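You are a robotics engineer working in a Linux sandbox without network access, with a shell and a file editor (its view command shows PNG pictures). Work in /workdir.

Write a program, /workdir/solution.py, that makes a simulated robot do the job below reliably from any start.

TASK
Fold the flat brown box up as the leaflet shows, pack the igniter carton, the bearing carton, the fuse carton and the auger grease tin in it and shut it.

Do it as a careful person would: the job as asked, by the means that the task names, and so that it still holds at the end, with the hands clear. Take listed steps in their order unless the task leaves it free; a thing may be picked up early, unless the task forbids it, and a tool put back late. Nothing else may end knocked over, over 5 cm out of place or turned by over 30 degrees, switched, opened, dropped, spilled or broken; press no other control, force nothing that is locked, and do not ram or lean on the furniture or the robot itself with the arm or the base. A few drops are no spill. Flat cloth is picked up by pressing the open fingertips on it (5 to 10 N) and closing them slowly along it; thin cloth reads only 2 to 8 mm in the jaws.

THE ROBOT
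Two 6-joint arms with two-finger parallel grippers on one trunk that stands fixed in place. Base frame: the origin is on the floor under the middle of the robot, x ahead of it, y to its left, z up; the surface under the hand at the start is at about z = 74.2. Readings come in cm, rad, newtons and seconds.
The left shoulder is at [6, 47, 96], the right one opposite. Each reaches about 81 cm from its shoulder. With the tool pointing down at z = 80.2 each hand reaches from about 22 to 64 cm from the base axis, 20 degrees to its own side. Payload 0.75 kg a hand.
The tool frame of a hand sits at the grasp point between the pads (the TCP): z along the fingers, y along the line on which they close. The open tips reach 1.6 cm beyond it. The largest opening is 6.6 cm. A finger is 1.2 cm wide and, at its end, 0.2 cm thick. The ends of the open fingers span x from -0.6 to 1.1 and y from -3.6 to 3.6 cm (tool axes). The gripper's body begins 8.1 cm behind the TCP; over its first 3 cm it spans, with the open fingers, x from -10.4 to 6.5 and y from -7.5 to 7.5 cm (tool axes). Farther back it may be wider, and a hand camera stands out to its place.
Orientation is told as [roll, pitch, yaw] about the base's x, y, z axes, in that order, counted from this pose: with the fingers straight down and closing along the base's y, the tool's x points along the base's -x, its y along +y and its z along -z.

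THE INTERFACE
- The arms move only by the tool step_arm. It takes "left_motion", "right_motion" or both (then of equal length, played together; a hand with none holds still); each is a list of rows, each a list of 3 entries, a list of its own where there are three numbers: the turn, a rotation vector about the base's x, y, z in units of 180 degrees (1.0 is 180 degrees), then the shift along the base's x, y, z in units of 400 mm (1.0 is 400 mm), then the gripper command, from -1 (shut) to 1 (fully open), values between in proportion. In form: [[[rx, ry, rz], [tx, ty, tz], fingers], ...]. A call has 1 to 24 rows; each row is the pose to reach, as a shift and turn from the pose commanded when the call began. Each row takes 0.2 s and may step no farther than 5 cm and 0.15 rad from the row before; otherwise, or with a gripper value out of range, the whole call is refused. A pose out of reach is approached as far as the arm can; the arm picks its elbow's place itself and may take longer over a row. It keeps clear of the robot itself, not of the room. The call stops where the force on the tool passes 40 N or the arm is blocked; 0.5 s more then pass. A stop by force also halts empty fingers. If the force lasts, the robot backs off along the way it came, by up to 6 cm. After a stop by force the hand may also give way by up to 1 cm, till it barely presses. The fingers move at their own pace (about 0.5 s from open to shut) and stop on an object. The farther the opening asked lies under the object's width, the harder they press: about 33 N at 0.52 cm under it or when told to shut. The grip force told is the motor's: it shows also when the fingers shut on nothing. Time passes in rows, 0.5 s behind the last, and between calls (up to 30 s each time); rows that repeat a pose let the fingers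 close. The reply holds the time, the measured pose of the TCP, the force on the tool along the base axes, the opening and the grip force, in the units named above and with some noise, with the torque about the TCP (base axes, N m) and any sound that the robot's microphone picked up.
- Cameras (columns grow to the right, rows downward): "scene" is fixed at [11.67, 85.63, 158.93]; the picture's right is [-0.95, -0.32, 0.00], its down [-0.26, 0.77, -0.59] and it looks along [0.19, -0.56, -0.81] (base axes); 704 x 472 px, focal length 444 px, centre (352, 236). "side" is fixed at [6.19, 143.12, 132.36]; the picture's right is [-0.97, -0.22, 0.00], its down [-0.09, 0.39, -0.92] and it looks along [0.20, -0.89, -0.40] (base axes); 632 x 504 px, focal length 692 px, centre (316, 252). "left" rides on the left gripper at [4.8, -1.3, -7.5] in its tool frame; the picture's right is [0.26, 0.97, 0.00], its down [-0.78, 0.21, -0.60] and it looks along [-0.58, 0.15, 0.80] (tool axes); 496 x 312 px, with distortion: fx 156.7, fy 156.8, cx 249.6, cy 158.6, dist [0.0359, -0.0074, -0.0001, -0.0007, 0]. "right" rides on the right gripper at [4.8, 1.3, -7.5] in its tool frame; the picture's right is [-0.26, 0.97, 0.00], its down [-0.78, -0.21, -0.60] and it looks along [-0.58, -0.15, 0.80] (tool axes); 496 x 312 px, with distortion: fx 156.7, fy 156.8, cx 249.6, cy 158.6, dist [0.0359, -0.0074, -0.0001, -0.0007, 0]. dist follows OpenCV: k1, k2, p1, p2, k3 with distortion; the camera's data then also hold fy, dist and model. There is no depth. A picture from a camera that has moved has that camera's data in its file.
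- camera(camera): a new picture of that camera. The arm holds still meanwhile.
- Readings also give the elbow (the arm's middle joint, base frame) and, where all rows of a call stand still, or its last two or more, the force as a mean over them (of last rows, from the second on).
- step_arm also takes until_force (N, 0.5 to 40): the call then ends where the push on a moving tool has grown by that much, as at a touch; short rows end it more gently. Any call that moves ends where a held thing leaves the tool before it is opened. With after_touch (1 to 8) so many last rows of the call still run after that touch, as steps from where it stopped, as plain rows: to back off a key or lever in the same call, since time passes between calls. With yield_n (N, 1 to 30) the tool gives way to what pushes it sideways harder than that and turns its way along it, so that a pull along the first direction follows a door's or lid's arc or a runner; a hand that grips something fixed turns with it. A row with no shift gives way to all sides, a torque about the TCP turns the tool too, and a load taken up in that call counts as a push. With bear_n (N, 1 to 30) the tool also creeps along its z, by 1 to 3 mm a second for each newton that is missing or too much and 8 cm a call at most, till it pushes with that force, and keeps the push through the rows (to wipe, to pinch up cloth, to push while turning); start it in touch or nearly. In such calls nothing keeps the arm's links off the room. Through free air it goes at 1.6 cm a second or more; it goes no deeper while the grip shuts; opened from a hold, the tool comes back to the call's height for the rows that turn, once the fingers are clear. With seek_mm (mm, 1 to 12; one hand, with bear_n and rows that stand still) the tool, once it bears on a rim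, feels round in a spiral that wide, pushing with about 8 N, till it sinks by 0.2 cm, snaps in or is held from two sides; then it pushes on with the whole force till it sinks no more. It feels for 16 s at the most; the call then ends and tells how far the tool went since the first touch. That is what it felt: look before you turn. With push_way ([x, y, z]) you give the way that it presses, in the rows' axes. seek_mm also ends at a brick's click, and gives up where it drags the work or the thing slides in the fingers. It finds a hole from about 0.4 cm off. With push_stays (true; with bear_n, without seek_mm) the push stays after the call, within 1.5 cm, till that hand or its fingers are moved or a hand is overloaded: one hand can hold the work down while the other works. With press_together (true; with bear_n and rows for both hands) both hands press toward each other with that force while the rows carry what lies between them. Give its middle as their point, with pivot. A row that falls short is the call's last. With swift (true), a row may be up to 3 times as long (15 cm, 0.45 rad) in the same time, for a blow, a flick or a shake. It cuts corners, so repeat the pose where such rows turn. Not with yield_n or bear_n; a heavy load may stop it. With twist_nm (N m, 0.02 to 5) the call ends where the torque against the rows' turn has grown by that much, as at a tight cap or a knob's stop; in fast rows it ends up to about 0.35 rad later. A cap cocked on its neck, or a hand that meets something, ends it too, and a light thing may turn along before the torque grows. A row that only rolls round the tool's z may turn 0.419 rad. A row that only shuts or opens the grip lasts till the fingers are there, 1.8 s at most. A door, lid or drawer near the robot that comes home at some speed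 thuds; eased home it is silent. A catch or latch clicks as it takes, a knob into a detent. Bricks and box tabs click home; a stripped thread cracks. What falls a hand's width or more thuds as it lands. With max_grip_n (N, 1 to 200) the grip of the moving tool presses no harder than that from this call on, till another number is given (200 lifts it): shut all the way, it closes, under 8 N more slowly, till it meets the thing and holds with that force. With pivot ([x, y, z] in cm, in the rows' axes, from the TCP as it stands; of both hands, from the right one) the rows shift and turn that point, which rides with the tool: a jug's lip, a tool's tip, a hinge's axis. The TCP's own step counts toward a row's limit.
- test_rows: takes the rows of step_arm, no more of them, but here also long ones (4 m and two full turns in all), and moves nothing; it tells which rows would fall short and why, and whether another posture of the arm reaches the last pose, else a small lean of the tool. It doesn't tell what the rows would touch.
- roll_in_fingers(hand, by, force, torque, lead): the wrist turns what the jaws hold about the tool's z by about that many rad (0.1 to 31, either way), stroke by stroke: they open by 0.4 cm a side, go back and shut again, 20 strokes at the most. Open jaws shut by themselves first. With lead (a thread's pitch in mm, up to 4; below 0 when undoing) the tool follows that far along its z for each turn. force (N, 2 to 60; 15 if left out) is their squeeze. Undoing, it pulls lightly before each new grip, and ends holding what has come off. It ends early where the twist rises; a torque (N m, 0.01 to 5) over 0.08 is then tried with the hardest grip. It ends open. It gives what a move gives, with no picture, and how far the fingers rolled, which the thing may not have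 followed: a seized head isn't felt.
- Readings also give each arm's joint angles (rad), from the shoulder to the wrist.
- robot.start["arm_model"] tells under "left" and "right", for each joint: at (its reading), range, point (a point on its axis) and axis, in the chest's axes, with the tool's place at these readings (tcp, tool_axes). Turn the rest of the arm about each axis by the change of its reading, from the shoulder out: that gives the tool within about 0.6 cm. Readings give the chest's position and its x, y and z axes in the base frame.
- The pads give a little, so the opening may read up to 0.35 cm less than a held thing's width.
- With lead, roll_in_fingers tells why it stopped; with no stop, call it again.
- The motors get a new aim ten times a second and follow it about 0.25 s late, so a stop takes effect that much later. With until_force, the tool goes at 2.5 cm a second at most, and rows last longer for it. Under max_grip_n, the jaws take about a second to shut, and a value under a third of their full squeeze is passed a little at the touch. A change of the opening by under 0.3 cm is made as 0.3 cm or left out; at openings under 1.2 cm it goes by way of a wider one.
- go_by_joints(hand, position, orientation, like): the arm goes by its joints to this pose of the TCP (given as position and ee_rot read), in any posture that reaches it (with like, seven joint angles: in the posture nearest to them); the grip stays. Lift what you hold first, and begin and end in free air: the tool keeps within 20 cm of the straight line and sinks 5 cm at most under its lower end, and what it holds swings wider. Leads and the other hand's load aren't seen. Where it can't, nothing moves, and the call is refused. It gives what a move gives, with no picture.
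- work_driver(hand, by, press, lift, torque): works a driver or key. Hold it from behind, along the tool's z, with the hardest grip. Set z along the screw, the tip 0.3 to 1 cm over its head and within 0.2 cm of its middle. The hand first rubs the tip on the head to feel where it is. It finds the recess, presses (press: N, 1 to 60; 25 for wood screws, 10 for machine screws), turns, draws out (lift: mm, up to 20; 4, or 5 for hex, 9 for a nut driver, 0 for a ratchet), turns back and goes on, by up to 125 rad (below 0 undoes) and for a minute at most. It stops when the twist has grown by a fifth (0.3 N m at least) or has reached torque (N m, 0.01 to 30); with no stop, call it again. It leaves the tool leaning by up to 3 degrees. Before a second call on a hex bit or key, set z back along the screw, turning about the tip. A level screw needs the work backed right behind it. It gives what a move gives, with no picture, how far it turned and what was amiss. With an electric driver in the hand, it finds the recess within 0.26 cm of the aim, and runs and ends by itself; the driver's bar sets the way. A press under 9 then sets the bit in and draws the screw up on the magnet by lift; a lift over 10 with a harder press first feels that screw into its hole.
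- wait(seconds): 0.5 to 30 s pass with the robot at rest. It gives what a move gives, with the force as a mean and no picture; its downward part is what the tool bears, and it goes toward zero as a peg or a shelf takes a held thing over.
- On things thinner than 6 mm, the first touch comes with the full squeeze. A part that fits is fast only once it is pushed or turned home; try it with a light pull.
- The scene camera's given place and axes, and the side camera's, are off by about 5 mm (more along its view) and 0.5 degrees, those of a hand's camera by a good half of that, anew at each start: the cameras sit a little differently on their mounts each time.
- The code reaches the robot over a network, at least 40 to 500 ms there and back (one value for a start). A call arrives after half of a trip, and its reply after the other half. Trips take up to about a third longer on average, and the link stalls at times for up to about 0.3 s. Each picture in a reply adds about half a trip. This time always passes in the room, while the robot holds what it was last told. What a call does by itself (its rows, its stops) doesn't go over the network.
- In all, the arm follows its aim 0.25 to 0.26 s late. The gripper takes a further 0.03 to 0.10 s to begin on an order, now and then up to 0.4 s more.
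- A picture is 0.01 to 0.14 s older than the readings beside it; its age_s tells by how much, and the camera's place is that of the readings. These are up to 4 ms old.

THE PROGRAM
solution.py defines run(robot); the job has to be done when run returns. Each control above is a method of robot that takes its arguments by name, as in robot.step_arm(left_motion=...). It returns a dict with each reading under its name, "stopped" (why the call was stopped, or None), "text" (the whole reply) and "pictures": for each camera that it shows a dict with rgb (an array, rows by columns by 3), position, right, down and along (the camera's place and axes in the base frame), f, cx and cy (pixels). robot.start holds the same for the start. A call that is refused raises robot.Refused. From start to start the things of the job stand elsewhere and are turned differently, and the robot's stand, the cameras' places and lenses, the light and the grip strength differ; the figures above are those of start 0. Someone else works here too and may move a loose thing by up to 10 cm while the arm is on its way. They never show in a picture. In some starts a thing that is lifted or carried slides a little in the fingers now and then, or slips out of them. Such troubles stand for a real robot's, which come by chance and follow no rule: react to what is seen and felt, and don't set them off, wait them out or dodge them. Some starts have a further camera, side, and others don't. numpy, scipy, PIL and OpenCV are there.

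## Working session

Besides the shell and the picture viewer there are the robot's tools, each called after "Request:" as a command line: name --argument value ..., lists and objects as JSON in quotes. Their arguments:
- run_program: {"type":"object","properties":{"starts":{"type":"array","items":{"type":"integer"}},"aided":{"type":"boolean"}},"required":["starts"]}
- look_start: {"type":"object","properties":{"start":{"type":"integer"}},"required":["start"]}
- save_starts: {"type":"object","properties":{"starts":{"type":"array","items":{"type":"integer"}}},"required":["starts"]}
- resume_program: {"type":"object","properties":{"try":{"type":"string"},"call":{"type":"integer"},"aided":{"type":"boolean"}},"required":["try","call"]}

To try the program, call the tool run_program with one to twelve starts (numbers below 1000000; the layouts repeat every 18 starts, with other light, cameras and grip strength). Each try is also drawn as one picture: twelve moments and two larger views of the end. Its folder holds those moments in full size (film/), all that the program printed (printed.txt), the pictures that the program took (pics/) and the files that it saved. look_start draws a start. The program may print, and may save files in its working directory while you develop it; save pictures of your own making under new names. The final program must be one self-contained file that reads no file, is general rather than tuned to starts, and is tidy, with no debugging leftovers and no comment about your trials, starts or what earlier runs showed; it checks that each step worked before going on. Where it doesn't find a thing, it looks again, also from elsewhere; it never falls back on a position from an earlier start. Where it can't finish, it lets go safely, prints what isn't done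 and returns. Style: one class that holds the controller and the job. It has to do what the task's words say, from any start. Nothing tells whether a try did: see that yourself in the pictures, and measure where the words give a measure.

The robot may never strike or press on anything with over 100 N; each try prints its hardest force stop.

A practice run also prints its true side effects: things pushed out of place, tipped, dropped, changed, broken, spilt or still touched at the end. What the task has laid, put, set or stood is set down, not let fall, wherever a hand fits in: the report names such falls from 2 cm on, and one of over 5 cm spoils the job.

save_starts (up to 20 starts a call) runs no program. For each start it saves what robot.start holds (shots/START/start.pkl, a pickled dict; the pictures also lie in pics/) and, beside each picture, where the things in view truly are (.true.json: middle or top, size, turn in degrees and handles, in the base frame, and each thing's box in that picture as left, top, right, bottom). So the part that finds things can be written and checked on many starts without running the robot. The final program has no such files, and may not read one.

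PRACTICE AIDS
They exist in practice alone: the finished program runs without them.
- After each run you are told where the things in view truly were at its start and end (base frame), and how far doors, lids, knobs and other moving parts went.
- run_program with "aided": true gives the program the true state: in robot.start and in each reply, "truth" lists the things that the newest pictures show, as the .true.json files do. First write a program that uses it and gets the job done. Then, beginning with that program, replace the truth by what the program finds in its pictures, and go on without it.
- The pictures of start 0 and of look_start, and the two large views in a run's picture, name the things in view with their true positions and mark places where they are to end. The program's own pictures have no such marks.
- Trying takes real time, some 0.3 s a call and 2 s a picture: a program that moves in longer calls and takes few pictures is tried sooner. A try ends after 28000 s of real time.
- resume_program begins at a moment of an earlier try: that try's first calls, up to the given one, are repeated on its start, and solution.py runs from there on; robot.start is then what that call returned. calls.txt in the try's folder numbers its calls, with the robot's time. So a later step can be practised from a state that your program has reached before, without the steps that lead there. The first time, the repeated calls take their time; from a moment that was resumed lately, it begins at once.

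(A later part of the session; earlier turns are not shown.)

View /workdir/pics/a.png

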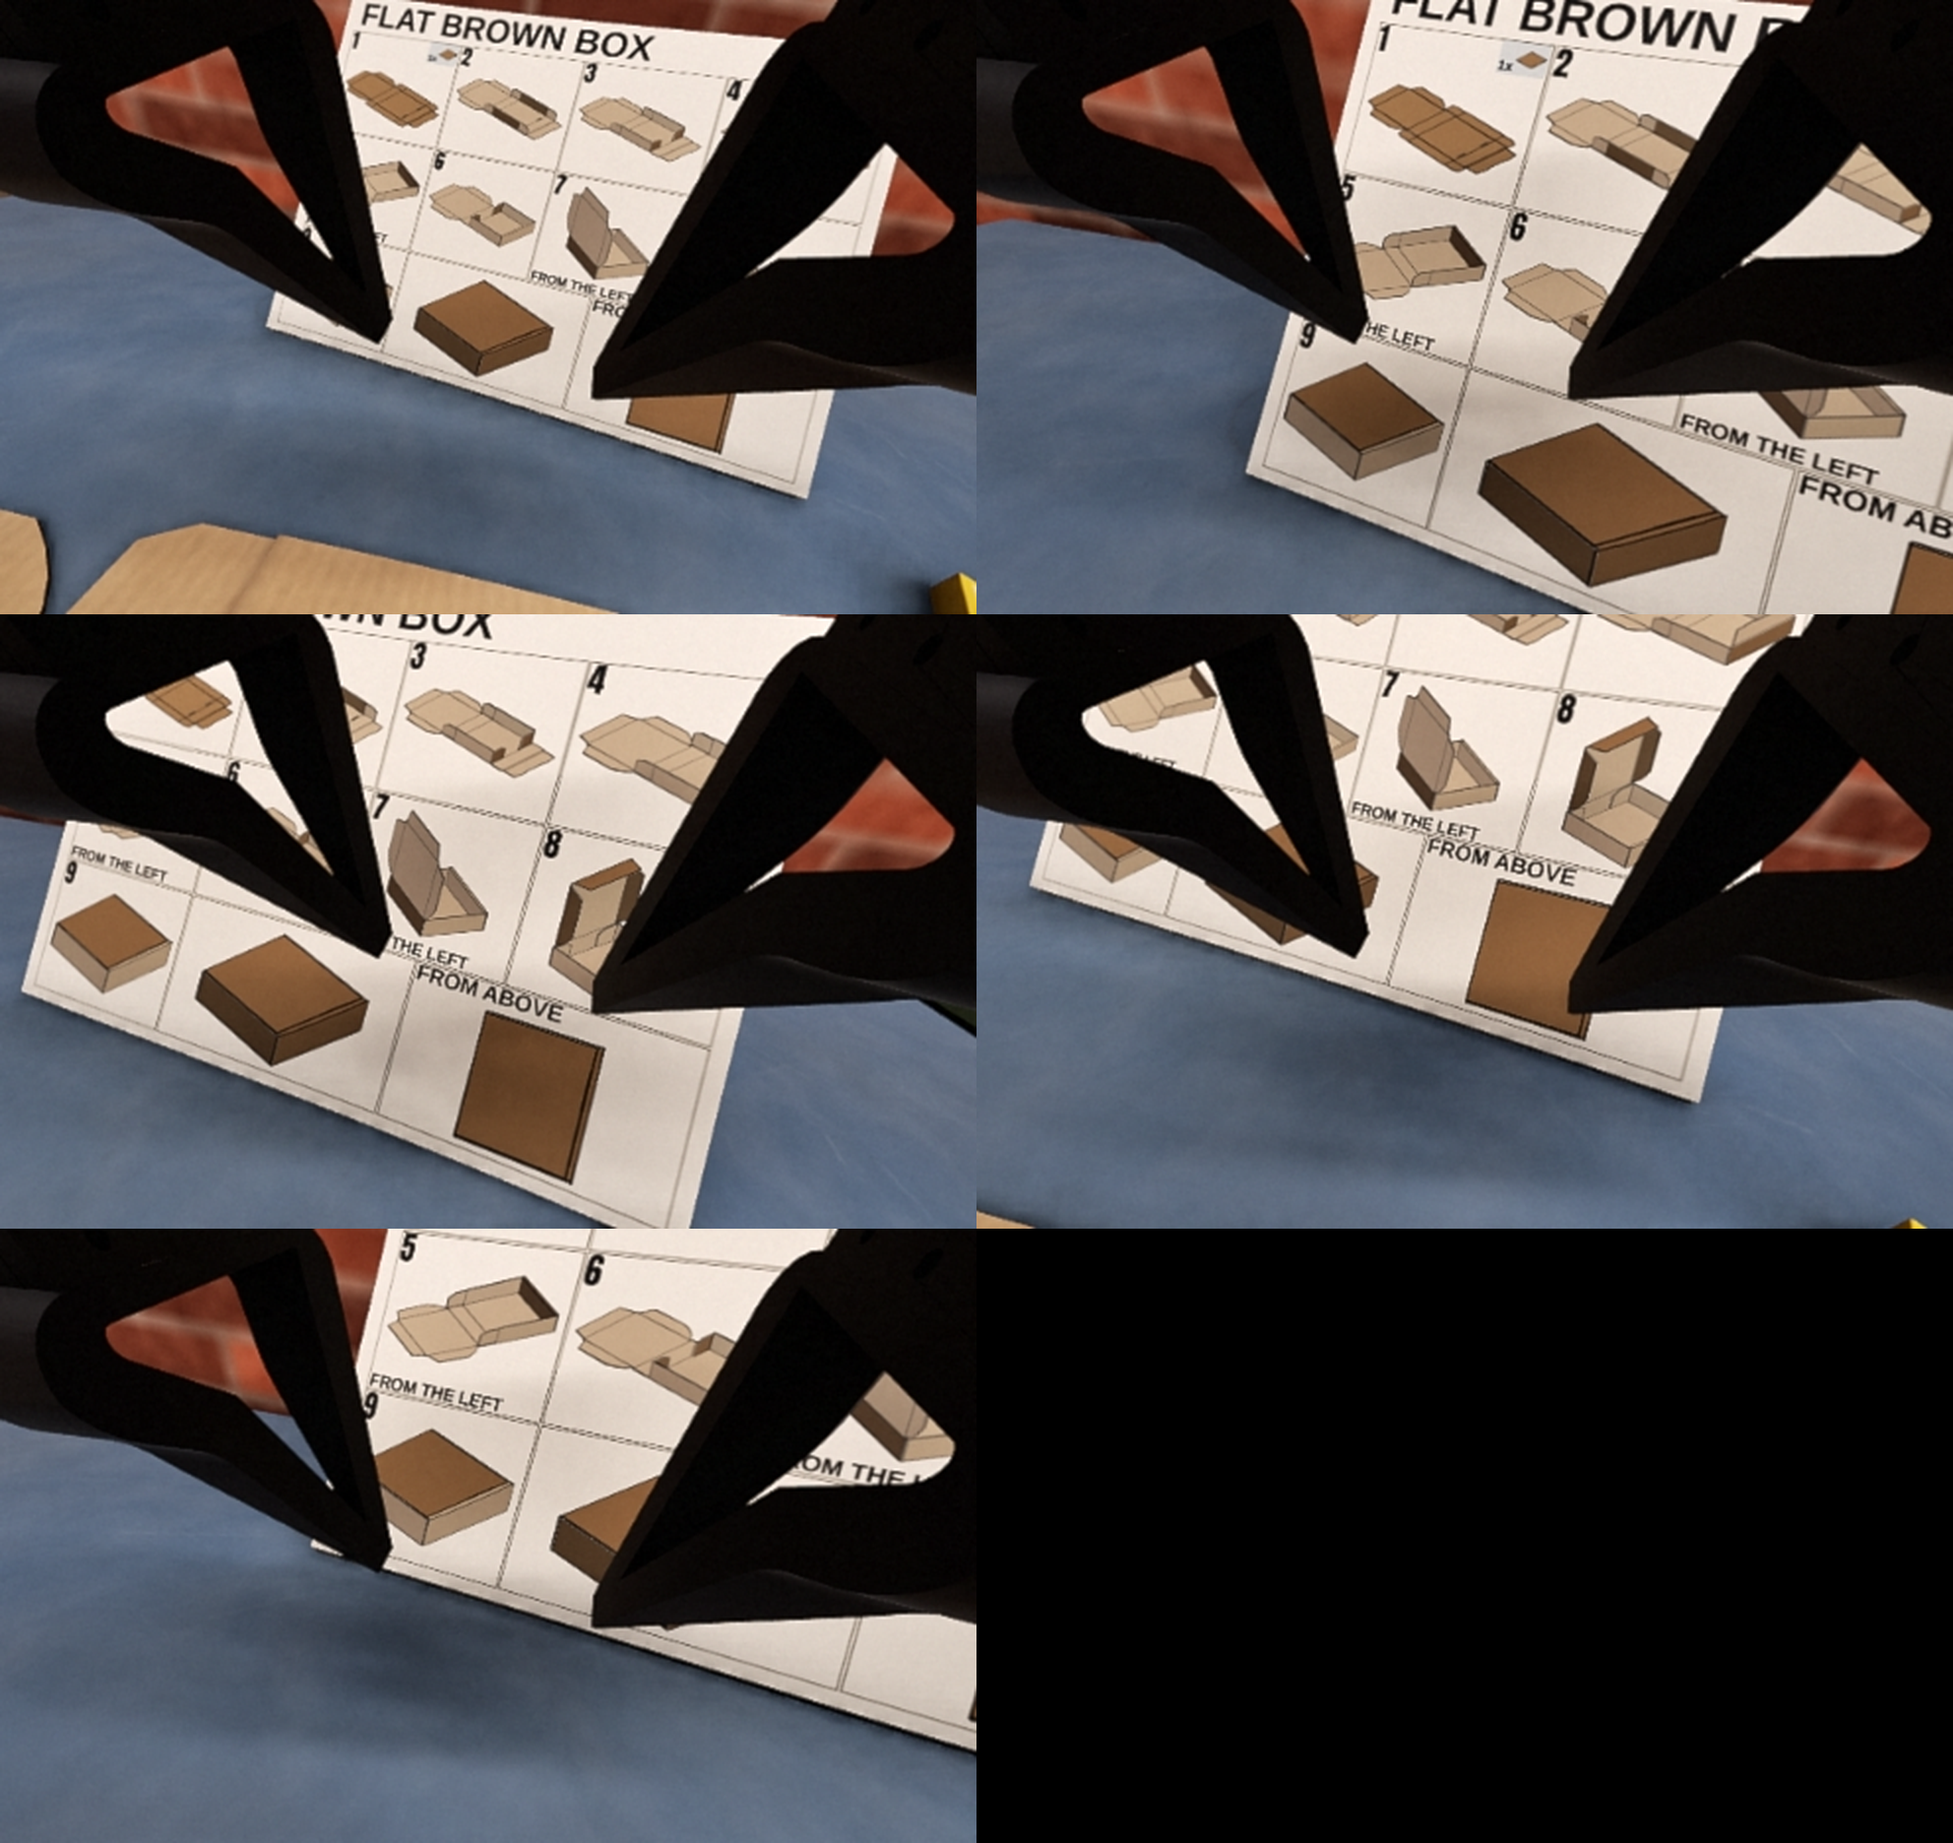

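View /workdir/runs/002_start0/film.png

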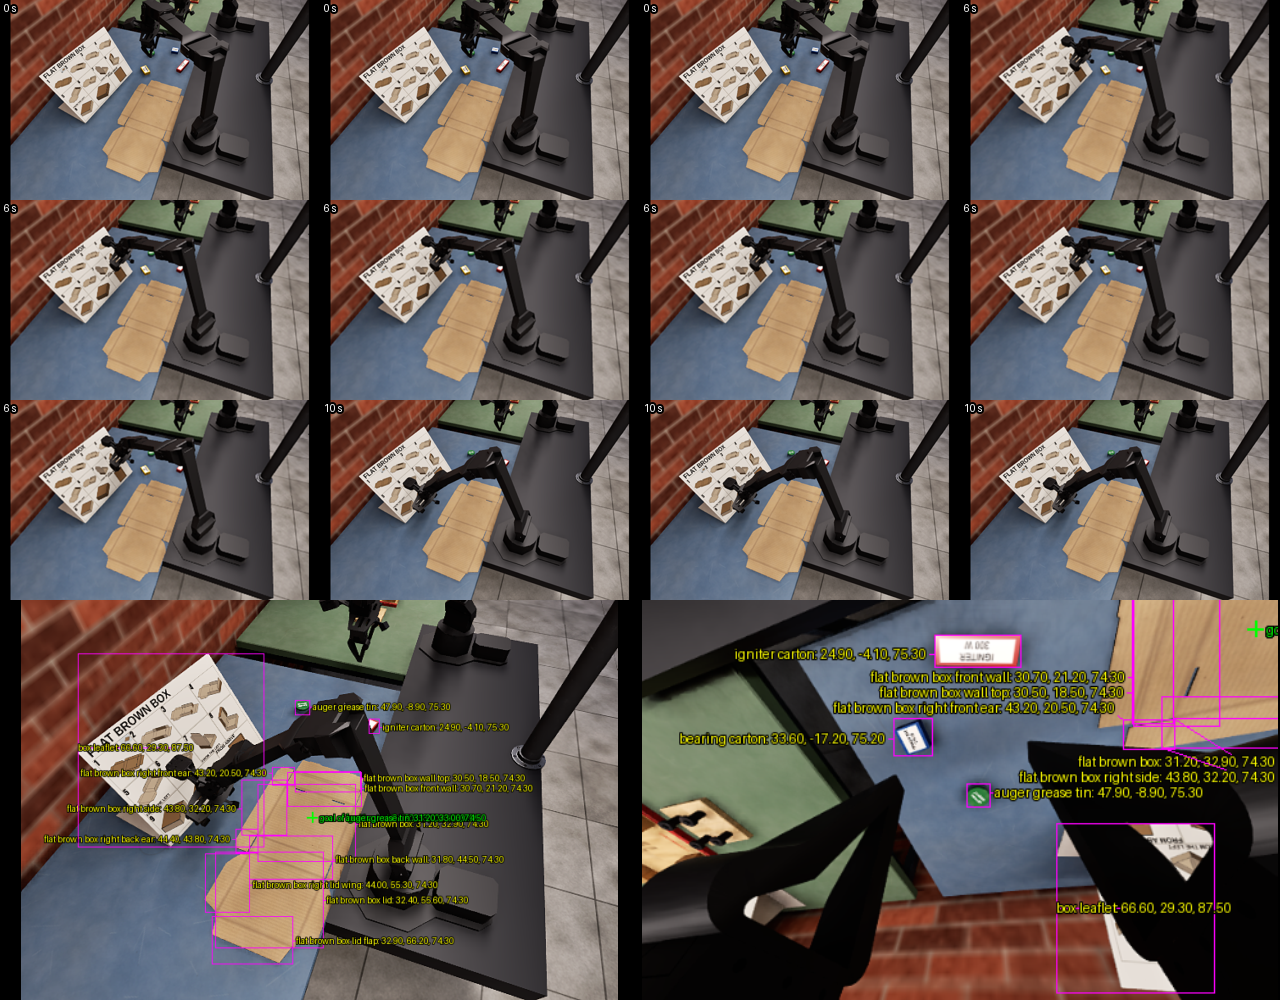

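```bash
cd /workdir; cat > geo.py <<'E'
import pickle, json, glob, numpy as np, cv2
from collections import defaultdict
acc=defaultdict(list)
tops=[]
for s in range(18):
    th={}
    for f in glob.glob(f'shots/{s}/pics/*.true.json'):
        for t in json.load(open(f))['things']: th[t['name']]=t
    b=th['flat brown box']; c=np.array(b['centre']); a=np.radians(b['yaw'])
    # refine yaw from front wall centre & inner
    if 'flat brown box inner wall' in th:
        d=np.array(th['flat brown box back wall']['centre'])-np.array(th['flat brown box inner wall']['centre']); a=np.arctan2(-d[0],d[1])
    R=np.array([[np.cos(a),-np.sin(a),0],[np.sin(a),np.cos(a),0],[0,0,1]])
    for n,t in th.items():
        if 'pivot' in t:
            acc[n].append(np.r_[R.T@(np.array(t['centre'])-c),R.T@(np.array(t['pivot'])-c),R.T@np.array(t['axis']),t['shut_open'], R.T@(np.array(t.get('handles',[c])[0])-c)])
    P=pickle.load(open(f'shots/{s}/start.pkl','rb'))['pictures']
    S=20
    u,v=np.meshgrid(np.arange(-18,18,1/S),np.arange(38,-22,-1/S))
    W=c+np.stack([u,v,0*u+0.15],-1)@R.T
    p=P['scene']; d=W-p['position']; z=d@p['along']
    im=cv2.remap(p['rgb'],(d@p['right']/z*p['f']+p['cx']).astype('f4'),(d@p['down']/z*p['f']+p['cy']).astype('f4'),cv2.INTER_CUBIC)
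    tops.append(im)
np.set_printoptions(precision=2,suppress=True,linewidth=200)
for n,v in sorted(acc.items()): print(n[15:].ljust(16),len(v),np.mean(v,0))
cv2.imwrite('pics/a.png',np.hstack([tops[i] for i in (1,11)])[:,:,::-1])
E
python3 geo.py
```

```text
back wall        18 [-0.   11.63  0.    0.02  9.17  0.    1.   -0.    0.   90.    0.    0.    0.    0.  ]
front wall       18 [  0.01 -11.62   0.     0.01  -9.15   0.    -1.     0.     0.    90.     0.     0.     0.     0.  ]
inner wall       18 [ -0.   -17.15   0.     0.   -14.73   0.    -1.     0.     0.    90.     0.    -0.   -18.77   0.  ]
left back ear    12 [-12.59  11.6    0.   -12.67   8.85   0.     1.    -0.     0.    90.     0.   -11.6   13.68   0.  ]
left front ear   17 [-12.6  -11.74   0.   -12.68  -8.8    0.    -1.     0.     0.    90.     0.   -11.61 -14.02   0.  ]
left lid wing    4 [-11.6   23.1    0.    -9.67  22.78   0.     0.     1.     0.    90.     0.   -12.99  24.21   0.  ]
left side        18 [-12.63   0.01   0.   -10.14   0.01   0.     0.     1.     0.    90.     0.     0.     0.     0.  ]
lid              4 [ 0.   22.76  0.    0.01 14.09  0.    1.   -0.    0.   90.    0.    0.    0.    0.  ]
right back ear   14 [12.61 11.57  0.   12.68  8.81  0.    1.    0.    0.   90.    0.   12.19 13.67  0.  ]
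right front ear  15 [ 12.6  -11.75   0.    12.69  -8.82   0.    -1.    -0.     0.    90.     0.    12.17 -14.01   0.  ]
right side       18 [12.61 -0.01  0.   10.16 -0.    0.   -0.   -1.    0.   90.    0.    0.    0.    0.  ]
wall top         18 [ -0.02 -14.41   0.     0.01 -14.05   0.    -1.     0.     0.    90.     0.     0.     0.     0.  ]
```

View /workdir/pics/a.png

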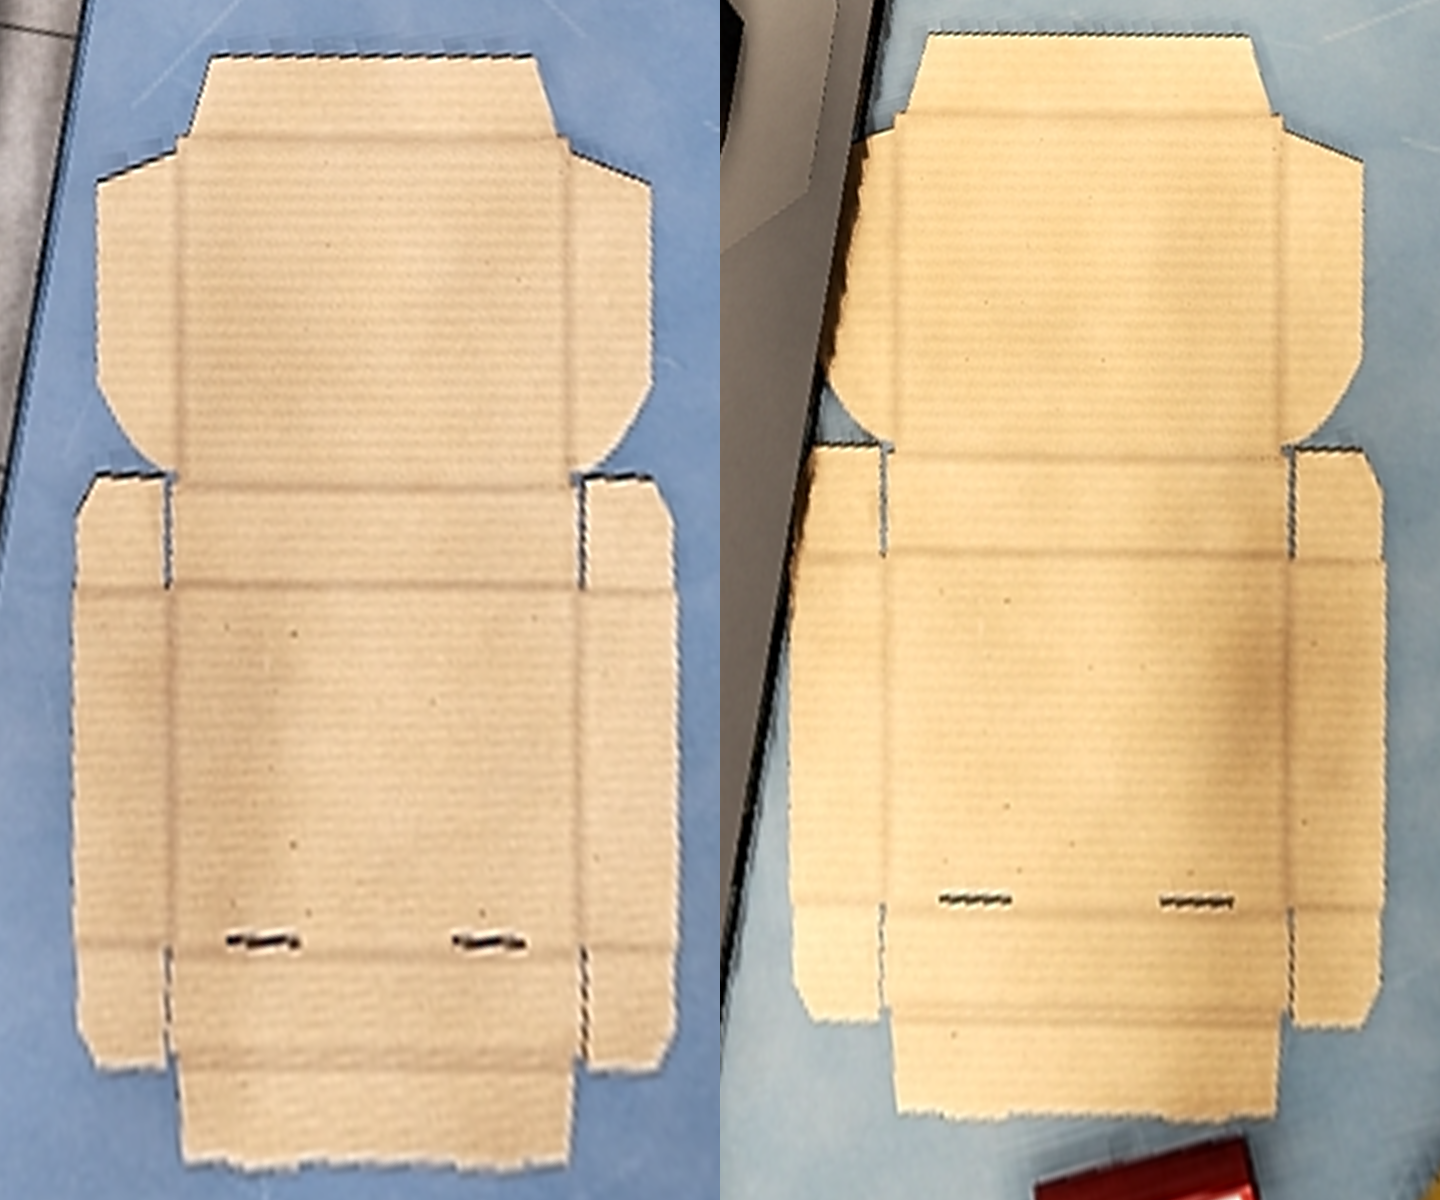

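```bash
cd /workdir; cat > lib.py <<'E'
import numpy as np, cv2, pickle
from scipy.spatial.transform import Rotation as Rot
np.set_printoptions(precision=2,suppress=True,linewidth=200)
R0=np.diag([-1.,1,-1])
A=lambda *a: np.array(a,float)
def unit(v): v=np.array(v,float); return v/np.linalg.norm(v)
def rot(ax,deg): return Rot.from_rotvec(unit(ax)*np.radians(deg)).as_matrix()
X,Y,Z=np.eye(3)
def frame(z,y):
    z=unit(z); y=np.array(y,float); y=unit(y-z*(y@z)); return np.column_stack([np.cross(y,z),y,z])
def framex(z,x):
    z=unit(z); x=np.array(x,float); x=unit(x-z*(x@z)); return np.column_stack([x,np.cross(z,x),z])
class Bot:
    def __init__(s,robot):
        s.r=robot; s.last=robot.start; s.cmd={}; s.g={}; s.log=[]
        for h in('left','right'):
            s.cmd[h]=s.pose(h); s.g[h]=1 if s.last[h+'_grip_width']>3 else -1
    def pose(s,h):
        return np.array(s.last[h+'_position']),Rot.from_euler('xyz',s.last[h+'_ee_rot']).as_matrix()@R0
    def force(s,h): return np.array(s.last[h+'_ft_force'])
    def dense(s,h,way,step,turn):
        p0,Ra=s.cmd[h]; out=[]
        for p,R in way:
            rv=Rot.from_matrix(R@Ra.T).as_rotvec(); d=np.array(p)-p0
            n=int(max(np.linalg.norm(d)/step,np.linalg.norm(rv)/turn)-1e-6)+1
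            out+=[(p0+d*k/n,Rot.from_rotvec(rv*k/n).as_matrix()@Ra) for k in range(1,n+1)]
            p0,Ra=np.array(p,float),R
        return out
    def go(s,left=None,right=None,gl=None,gr=None,step=3,turn=0.13,hold=0,**kw):
        ways={h:s.dense(h,w if isinstance(w,list) else [w],step,turn) for h,w in(('left',left),('right',right)) if w is not None}
        for h,g in(('left',gl),('right',gr)):
            if g is not None:
                s.g[h]=g
                ways.setdefault(h,[s.cmd[h]])
        n=max(len(w) for w in ways.values())+hold
        for h in ways: ways[h]+=[ways[h][-1]]*(n-len(ways[h]))
        for i in range(0,n,24):
            args={}
            for h,w in ways.items():
                p0,Ra=s.cmd[h]
                args[h+'_motion']=[[(Rot.from_matrix(R@Ra.T).as_rotvec()/np.pi).tolist(),((p-p0)/40).tolist(),float(s.g[h])] for p,R in w[i:i+24]]
            s.last=s.r.step_arm(**args,**kw); s.log.append({k:v for k,v in s.last.items() if k!='pictures'})
            for h,w in ways.items(): s.cmd[h]=w[i:i+24][-1]
            extra=[l for l in s.last['text'].split('\n') if not l.startswith(('left_','right_','chest','clock','left joints','right joints'))]
            if extra: print('   >>',extra)
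            if s.last['stopped']:
                print('   STOP',s.last['stopped'])
                for h in ways: s.cmd[h]=s.pose(h)
                break
        return s.last
    def show(s,h,tag=''):
        p,R=s.pose(h); c,Rc=s.cmd[h]
        print(f"{tag} t={s.last['clock']} {h[0]} p={p} err={p-c} rerr={np.degrees(Rot.from_matrix(R@Rc.T).as_rotvec()).round(1)} F={s.force(h)} w={s.last[h+'_grip_width']}")
    def cam(s,c):
        r=s.r.camera(camera=c); s.lastcam=r
        return r['pictures'][c]
    def truth(s,r=None):
        r=r or s.last
        return {t['name'].replace('flat brown box ','').replace('flat brown box','box'):t for t in r['truth']}
    def angles(s,r=None):
        t=s.truth(r)
        o={n:v['now'] for n,v in t.items() if 'now' in v and abs(v['now'])>0.5}
        if 'box' in t: o['box']=(t['box']['centre'],t['box']['yaw'],t['box']['tilt'])
        return o
E
cat > solution.py <<'E'
import sys; sys.path.insert(0,'/workdir')
from lib import *
def run(robot):
    b=Bot(robot)
    import os; print(os.getcwd())
    P=A(36,2,84)
    Rr=framex([0,np.cos(1.0),-np.sin(1.0)],[0,-1,0])
    b.go(left=(P,R0),right=(A(36,-17,84),Rr)); b.show('left'); b.show('right')
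    b.cam('right'); b.cam('side')
    for yaw in(-90,):
        b.go(left=(P,rot(Z,yaw)@R0)); b.show('left')
        b.cam('right'); b.cam('side')
        b.go(gl=-1,hold=3); b.show('left')
        b.cam('right'); b.cam('side'); b.cam('left')
    b.go(left=(P,R0));b.cam('right'); b.cam('side'); b.cam('left')
    # how near may the hands come
    rows=[[[0,0,0],[0,k/40,0],1] for k in range(1,20)]
    print(robot.test_rows(right_motion=rows)['text'])
    b.go(right=(A(36,-25,90),Rr))
    rows=[[[0,0,0],[-k/40,0,0],1] for k in range(1,25)]
    print(robot.test_rows(left_motion=rows)['text'])
    b.go(left=(A(36,2,77),R0))
    print(robot.test_rows(left_motion=rows)['text'])
E
```

```text
(no output)
```

Request:
run_program --starts '[4]'

```text
start 4: the program ran to its end; ended at 22 s after 19 calls; force stops 0; side effects: none; picture: runs/003_start4/film.png
truly, at the start (base frame, cm): flat brown box middle [36.3, 9.4, 74.3], turned 3.0 degrees; igniter carton middle [39.6, -16.9, 75.3], turned -72.0 degrees; flat brown box inside top [36.3, 9.5, 74.5], turned 3.0 degrees; bearing carton middle [51.0, -24.7, 75.2], turned 140.0 degrees; fuse carton middle [36.7, -28.7, 75.2], turned -78.0 degrees; auger grease tin middle [53.1, -12.3, 75.3], turned -42.0 degrees; flat brown box front wall middle [37.0, -2.2, 74.3], turned to -0.0 degrees (shut 90.0, open 0.0); flat brown box left side middle [23.7, 8.6, 74.3], turned to 0.0 degrees (shut 90.0, open 0.0); flat brown box wall top middle [37.2, -5.0, 74.3], turned to -0.0 degrees (shut 90.0, open 0.0); flat brown box left front ear middle [24.5, -3.1, 74.3], turned to -0.0 degrees (shut 90.0, open 0.0); flat brown box back wall middle [35.7, 21.0, 74.3], turned to -0.0 degrees (shut 90.0, open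 0.0); flat brown box right side middle [48.9, 10.1, 74.3], turned to 0.0 degrees (shut 90.0, open 0.0); flat brown box inner wall middle [37.4, -7.8, 74.3], turned to 0.0 degrees (shut 90.0, open 0.0); flat brown box right front ear middle [49.6, -1.6, 74.3], turned to -0.0 degrees (shut 90.0, open 0.0); flat brown box left back ear middle [23.1, 20.2, 74.3], turned to 0.0 degrees (shut 90.0, open 0.0); flat brown box right back ear middle [48.2, 21.7, 74.3], turned to 0.0 degrees (shut 90.0, open 0.0)
truly, at the end (base frame, cm): flat brown box middle [36.3, 9.4, 74.3], turned 3.0 degrees; igniter carton middle [39.6, -16.9, 75.3], turned -72.0 degrees; flat brown box inside top [36.3, 9.5, 74.5], turned 3.0 degrees; bearing carton middle [51.0, -24.7, 75.2], turned 140.0 degrees; fuse carton middle [36.7, -28.7, 75.2], turned -78.0 degrees; auger grease tin middle [53.1, -12.3, 75.3], turned -42.0 degrees; flat brown box front wall middle [37.0, -2.2, 74.3], turned to -0.0 degrees (shut 90.0, open 0.0); flat brown box wall top middle [37.2, -5.0, 74.3], turned to -0.0 degrees (shut 90.0, open 0.0); flat brown box inner wall middle [37.4, -7.8, 74.3], turned to 0.0 degrees (shut 90.0, open 0.0); flat brown box left front ear middle [24.5, -3.1, 74.3], turned to -0.0 degrees (shut 90.0, open 0.0); flat brown box left side middle [23.7, 8.6, 74.3], turned to 0.0 degrees (shut 90.0, open 0.0); flat brown box right front ear middle [49.6, -1.6, 74.3], turned to -0.0 degrees (shut 90.0, open 0.0); flat brown box right side middle [48.9, 10.1, 74.3], turned to 0.0 degrees (shut 90.0, open 0.0); flat brown box back wall middle [35.7, 21.0, 74.3], turned to -0.0 degrees (shut 90.0, open 0.0); flat brown box left back ear middle [23.1, 20.2, 74.3], turned to 0.0 degrees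 (shut 90.0, open 0.0); flat brown box right back ear middle [48.2, 21.7, 74.3], turned to 0.0 degrees (shut 90.0, open 0.0)
truly, parts that move: flat brown box front wall turns from 90 (shut) to 0 (open) degrees: -0 at the start, -0 to -0 on the way, -0 at the end; flat brown box left side turns from 90 (shut) to 0 (open) degrees: 0 at the start, 0 to 0 on the way, 0 at the end; flat brown box wall top turns from 90 (shut) to 0 (open) degrees: -0 at the start, -0 to -0 on the way, -0 at the end; flat brown box left front ear turns from 90 (shut) to 0 (open) degrees: -0 at the start, -0 to -0 on the way, -0 at the end; flat brown box back wall turns from 90 (shut) to 0 (open) degrees: -0 at the start, -0 to -0 on the way, -0 at the end; flat brown box right side turns from 90 (shut) to 0 (open) degrees: 0 at the start, 0 to 0 on the way, 0 at the end; flat brown box inner wall turns from 90 (shut) to 0 (open) degrees: 0 at the start, 0 to 0 on the way, 0 at the end; flat brown box right front ear turns from 90 (shut) to 0 (open) degrees: -0 at the start, -0 to -0 on the way, -0 at the end
/workdir/runs/003_start4
 t=3.4 l p=[35.92  2.26 84.34] err=[-0.08  0.26  0.34] rerr=[-0.7 -0.4  0.1] F=[-0.1 -0.4  0.5] w=6.59
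 t=3.4 r p=[ 35.42 -17.15  84.26] err=[-0.58 -0.15  0.26] rerr=[0.  1.2 0.4] F=[-3.3 -1.4  2.4] w=6.59
 t=8.0 l p=[35.79  2.34 84.34] err=[-0.21  0.34  0.34] rerr=[0.1 1.5 0.1] F=[-2.3  2.   0.4] w=6.59
 t=11.1 l p=[35.83  2.31 84.33] err=[-0.17  0.31  0.33] rerr=[-0.   1.5  0.1] F=[-2.8  3.4  0.5] w=0.0
right hand would fall short: row 12, 13, 14, 15, 16, 17, 18, 19 (row 12: the arm would meet the other arm; short by 0.4 cm and 0.0 rad; no clear posture reaches the last pose from here; it does with the tool turned by [0.0, -0.436, -0.297] rad about the base axes)
left hand would fall short: row 18, 19, 20, 21, 22, 23, 24 (row 18: the arm would meet the robot's body; short by 0.7 cm and 0.0 rad; no clear posture reaches the last pose from here)
left hand would fall short: row 16, 17, 18, 19, 20, 21, 22, 23, 24 (row 16: the arm would meet the robot's body; short by 0.7 cm and 0.0 rad; no clear posture reaches the last pose from here)
```

```bash
cd /workdir; cat > mont.py <<'E'
import sys,glob
from PIL import Image, ImageDraw
# usage: mont.py cols scale [crop l,t,r,b] files...
cols=int(sys.argv[1]); sc=float(sys.argv[2]); fs=sys.argv[3:]; crop=None
if ',' in fs[0]: crop=tuple(map(int,fs[0].split(','))); fs=fs[1:]
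ims=[]
for f in fs:
    im=Image.open(f).convert('RGB')
    if crop and not f.endswith(('left.png','right.png')): im=im.crop(crop)
    if f.endswith(('left.png','right.png')): im=im.rotate(180)
    im=im.resize((int(im.width*sc),int(im.height*sc)),Image.LANCZOS).point(lambda v:int(255*(v/255)**0.75))
    ImageDraw.Draw(im).text((3,3),f.split('/')[-1][:-4],fill=(255,255,0)); ims.append(im)
w=max(i.width for i in ims);h=max(i.height for i in ims)
M=Image.new('RGB',(w*cols,h*((len(ims)+cols-1)//cols)))
for i,im in enumerate(ims): M.paste(im,((i%cols)*w,(i//cols)*h))
M.save('/workdir/pics/a.png'); print(M.size)
E
ls runs/003_start4/pics/*.png; python3 mont.py 2 1.5 $(ls runs/003_start4/pics/*right.png | tail -4)
```

```text
runs/003_start4/pics/000_left.png
runs/003_start4/pics/000_right.png
runs/003_start4/pics/000_scene.png
runs/003_start4/pics/000_side.png
runs/003_start4/pics/002_right.png
runs/003_start4/pics/003_side.png
runs/003_start4/pics/006_right.png
runs/003_start4/pics/007_side.png
runs/003_start4/pics/009_right.png
runs/003_start4/pics/010_side.png
runs/003_start4/pics/011_left.png
runs/003_start4/pics/014_right.png
runs/003_start4/pics/015_side.png
runs/003_start4/pics/016_left.png
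(1488, 936)
```

View /workdir/pics/a.png

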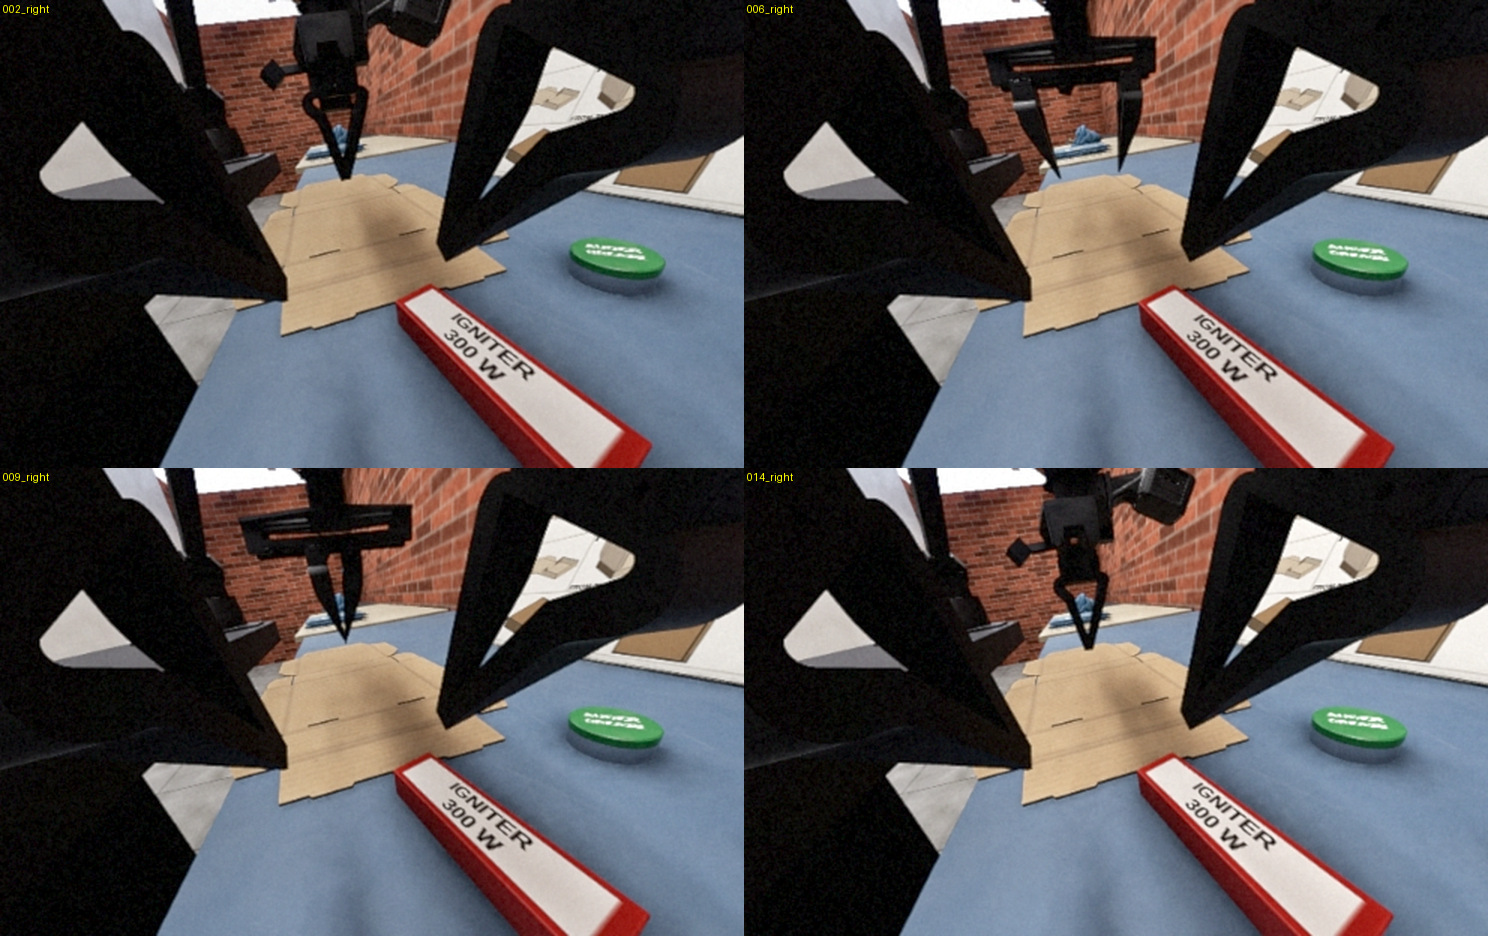

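```bash
cd /workdir; cat >> lib.py <<'E'
def proj(p,W):
    d=np.asarray(W,float)-p['position']; z=d@p['along']; x=d@p['right']/z; y=d@p['down']/z
    if 'dist' in p:
        k1,k2,p1,p2,k3=p['dist']; r=np.minimum(x*x+y*y,5); q=1+k1*r+k2*r*r+k3*r**3
        x,y=x*q+2*p1*x*y+p2*(r+2*x*x),y*q+p1*(r+2*y*y)+2*p2*x*y
    return np.stack([x*p['f']+p['cx'],y*p.get('fy',p['f'])+p['cy']],-1)
def load(f):
    import json
    p={k:(np.array(v) if isinstance(v,list) else v) for k,v in json.load(open(f[:-4]+'.json')).items()}
    p['rgb']=cv2.imread(f)[:,:,::-1].copy(); return p
def warp(p,W):
    uv=proj(p,W).astype('f4'); return cv2.remap(p['rgb'],uv[...,0],uv[...,1],cv2.INTER_CUBIC)
E
cat > t.py <<'E'
from lib import *
S=18; out=[]
u,v=np.meshgrid(np.arange(-11,14,1/S),np.arange(26,-4,-1/S))
for n,y in(('014',2.3),('006',2.3),('009',2.3)):
    p=load(f'runs/003_start4/pics/{n}_right.png')
    im=warp(p,np.stack([35.85+u,0*u+y,84.34+v],-1)); im=(255*(im/255)**0.5).astype('u1')
    for k in range(-10,14,2): cv2.line(im,(int((k+11)*S),0),(int((k+11)*S),999),(0,255,0) if k==0 else (0,130,130),1)
    for k in range(-4,26,2): cv2.line(im,(0,int((26-k)*S)),(999,int((26-k)*S)),(0,255,0) if k==0 else (0,130,130),1)
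    out.append(im)
o2=[]
for n in('015','007','010'):
    p=load(f'runs/003_start4/pics/{n}_side.png')
    im=warp(p,np.stack([35.85+u,0*u+2.3,84.34+v],-1)); im=(255*(im/255)**0.5).astype('u1')
    for k in range(-10,14,2): cv2.line(im,(int((k+11)*S),0),(int((k+11)*S),999),(0,255,0) if k==0 else (0,130,130),1)
    for k in range(-4,26,2): cv2.line(im,(0,int((26-k)*S)),(999,int((26-k)*S)),(0,255,0) if k==0 else (0,130,130),1)
    o2.append(im)
print(p['position'])
cv2.imwrite('pics/a.png',np.vstack([np.hstack(out),np.hstack(o2)])[:,:,::-1])
E
python3 t.py
```

```text
[  19.94 -115.14  110.07]
```

View /workdir/pics/a.png

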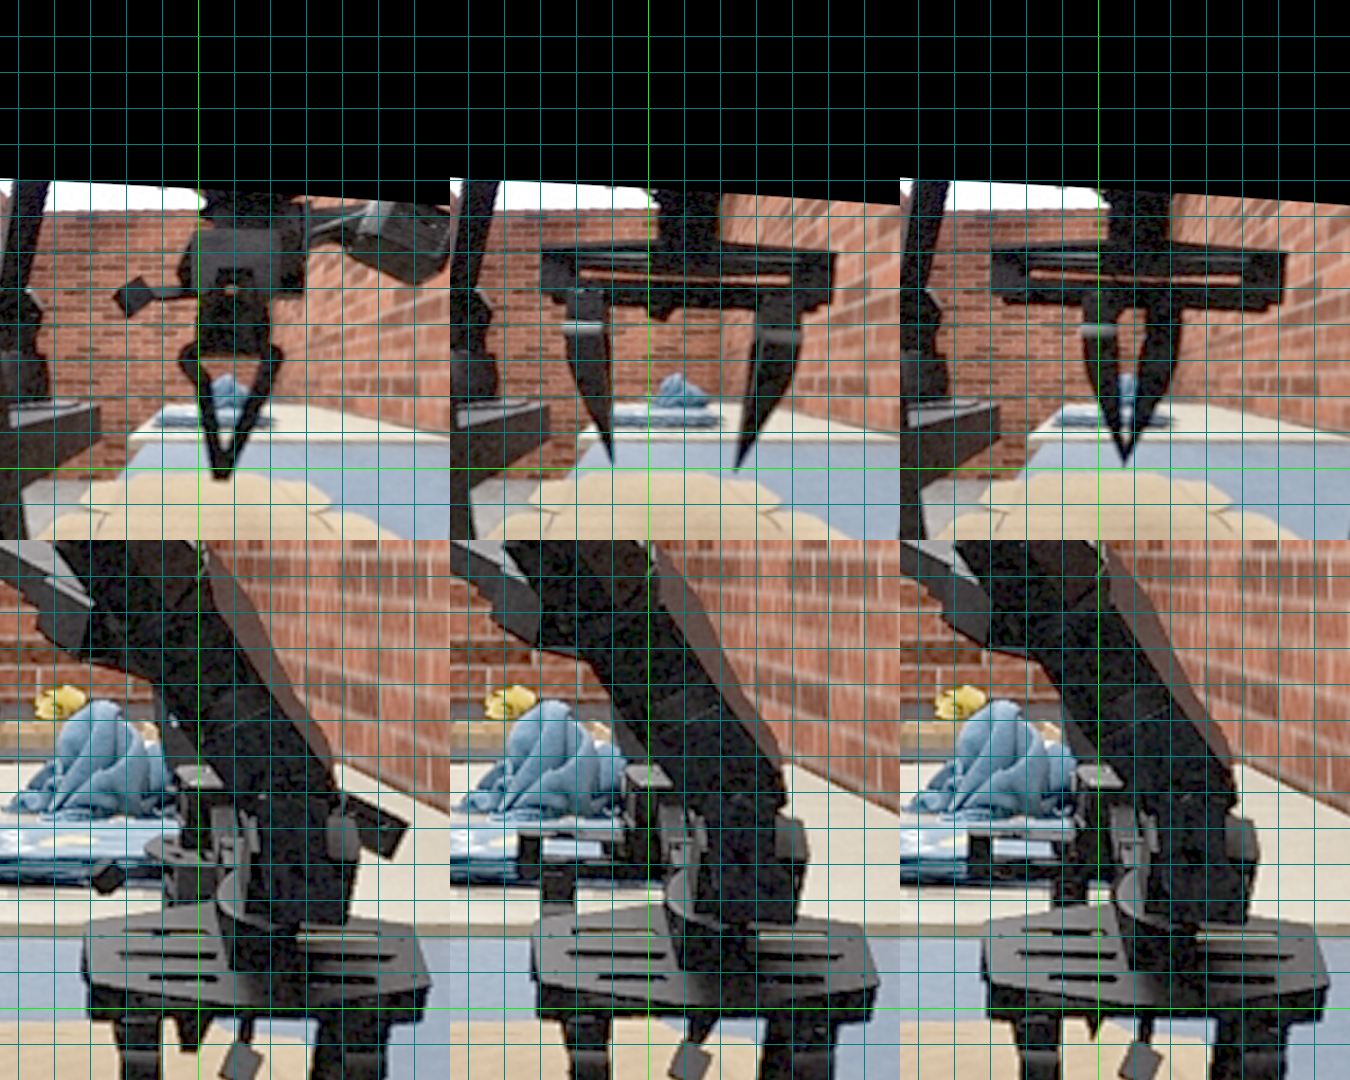

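```bash
cd /workdir; cat > t.py <<'E'
from lib import *
def ray(p,u,v): return p['position'],unit(p['along']+p['right']*(u-p['cx'])/p['f']+p['down']*(v-p['cy'])/p['f'])
def at(p,u,v,z): o,d=ray(p,u,v); return o+d*(z-o[2])/d[2]
P=lambda s,c: pickle.load(open(f'shots/{s}/start.pkl','rb'))['pictures'][c]
for z in(82,83,84):
    print(z,at(P(0,'scene'),360,384,z),at(P(0,'scene'),474,31,z),at(P(0,'side'),372,350,z),at(P(0,'side'),429,135,z), at(P(3,'side'),245,157,z))
# top-down views of the table for several starts
S=5; out=[]
x,y=np.meshgrid(np.arange(95,5,-1/S),np.arange(95,-75,-1/S),indexing='ij')
for s in(0,1,4,9,10,14):
    im=warp(P(s,'scene'),np.stack([x,y,0*x+74.2],-1)).copy()
    for k in range(10,95,10): cv2.line(im,(0,(95-k)*S),(999,(95-k)*S),(0,160,160)); cv2.putText(im,str(k),(0,(95-k)*S),0,0.4,(255,255,0))
    for k in range(-70,95,10): cv2.line(im,((95-k)*S,0),((95-k)*S,999),(0,160,160)); cv2.putText(im,str(k),((95-k)*S,12),0,0.4,(255,255,0))
    out.append(im)
cv2.imwrite('pics/a.png',np.vstack([np.hstack(out[i:i+2]) for i in(0,2,4)])[:,:,::-1])
E
python3 t.py
```

```text
82 [18.2  61.73 82.  ] [ 18.12 -58.5   82.  ] [16.85 61.84 82.  ] [ 18.4  -60.79  82.  ] [ 14.98 -67.95  82.  ]
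83 [18.11 62.04 83.  ] [ 18.04 -56.63  83.  ] [16.64 63.46 83.  ] [ 18.16 -56.74  83.  ] [ 16.82 -61.45  83.  ]
84 [18.03 62.35 84.  ] [ 17.96 -54.76  84.  ] [16.42 65.07 84.  ] [ 17.92 -52.69  84.  ] [ 18.66 -54.95  84.  ]
```

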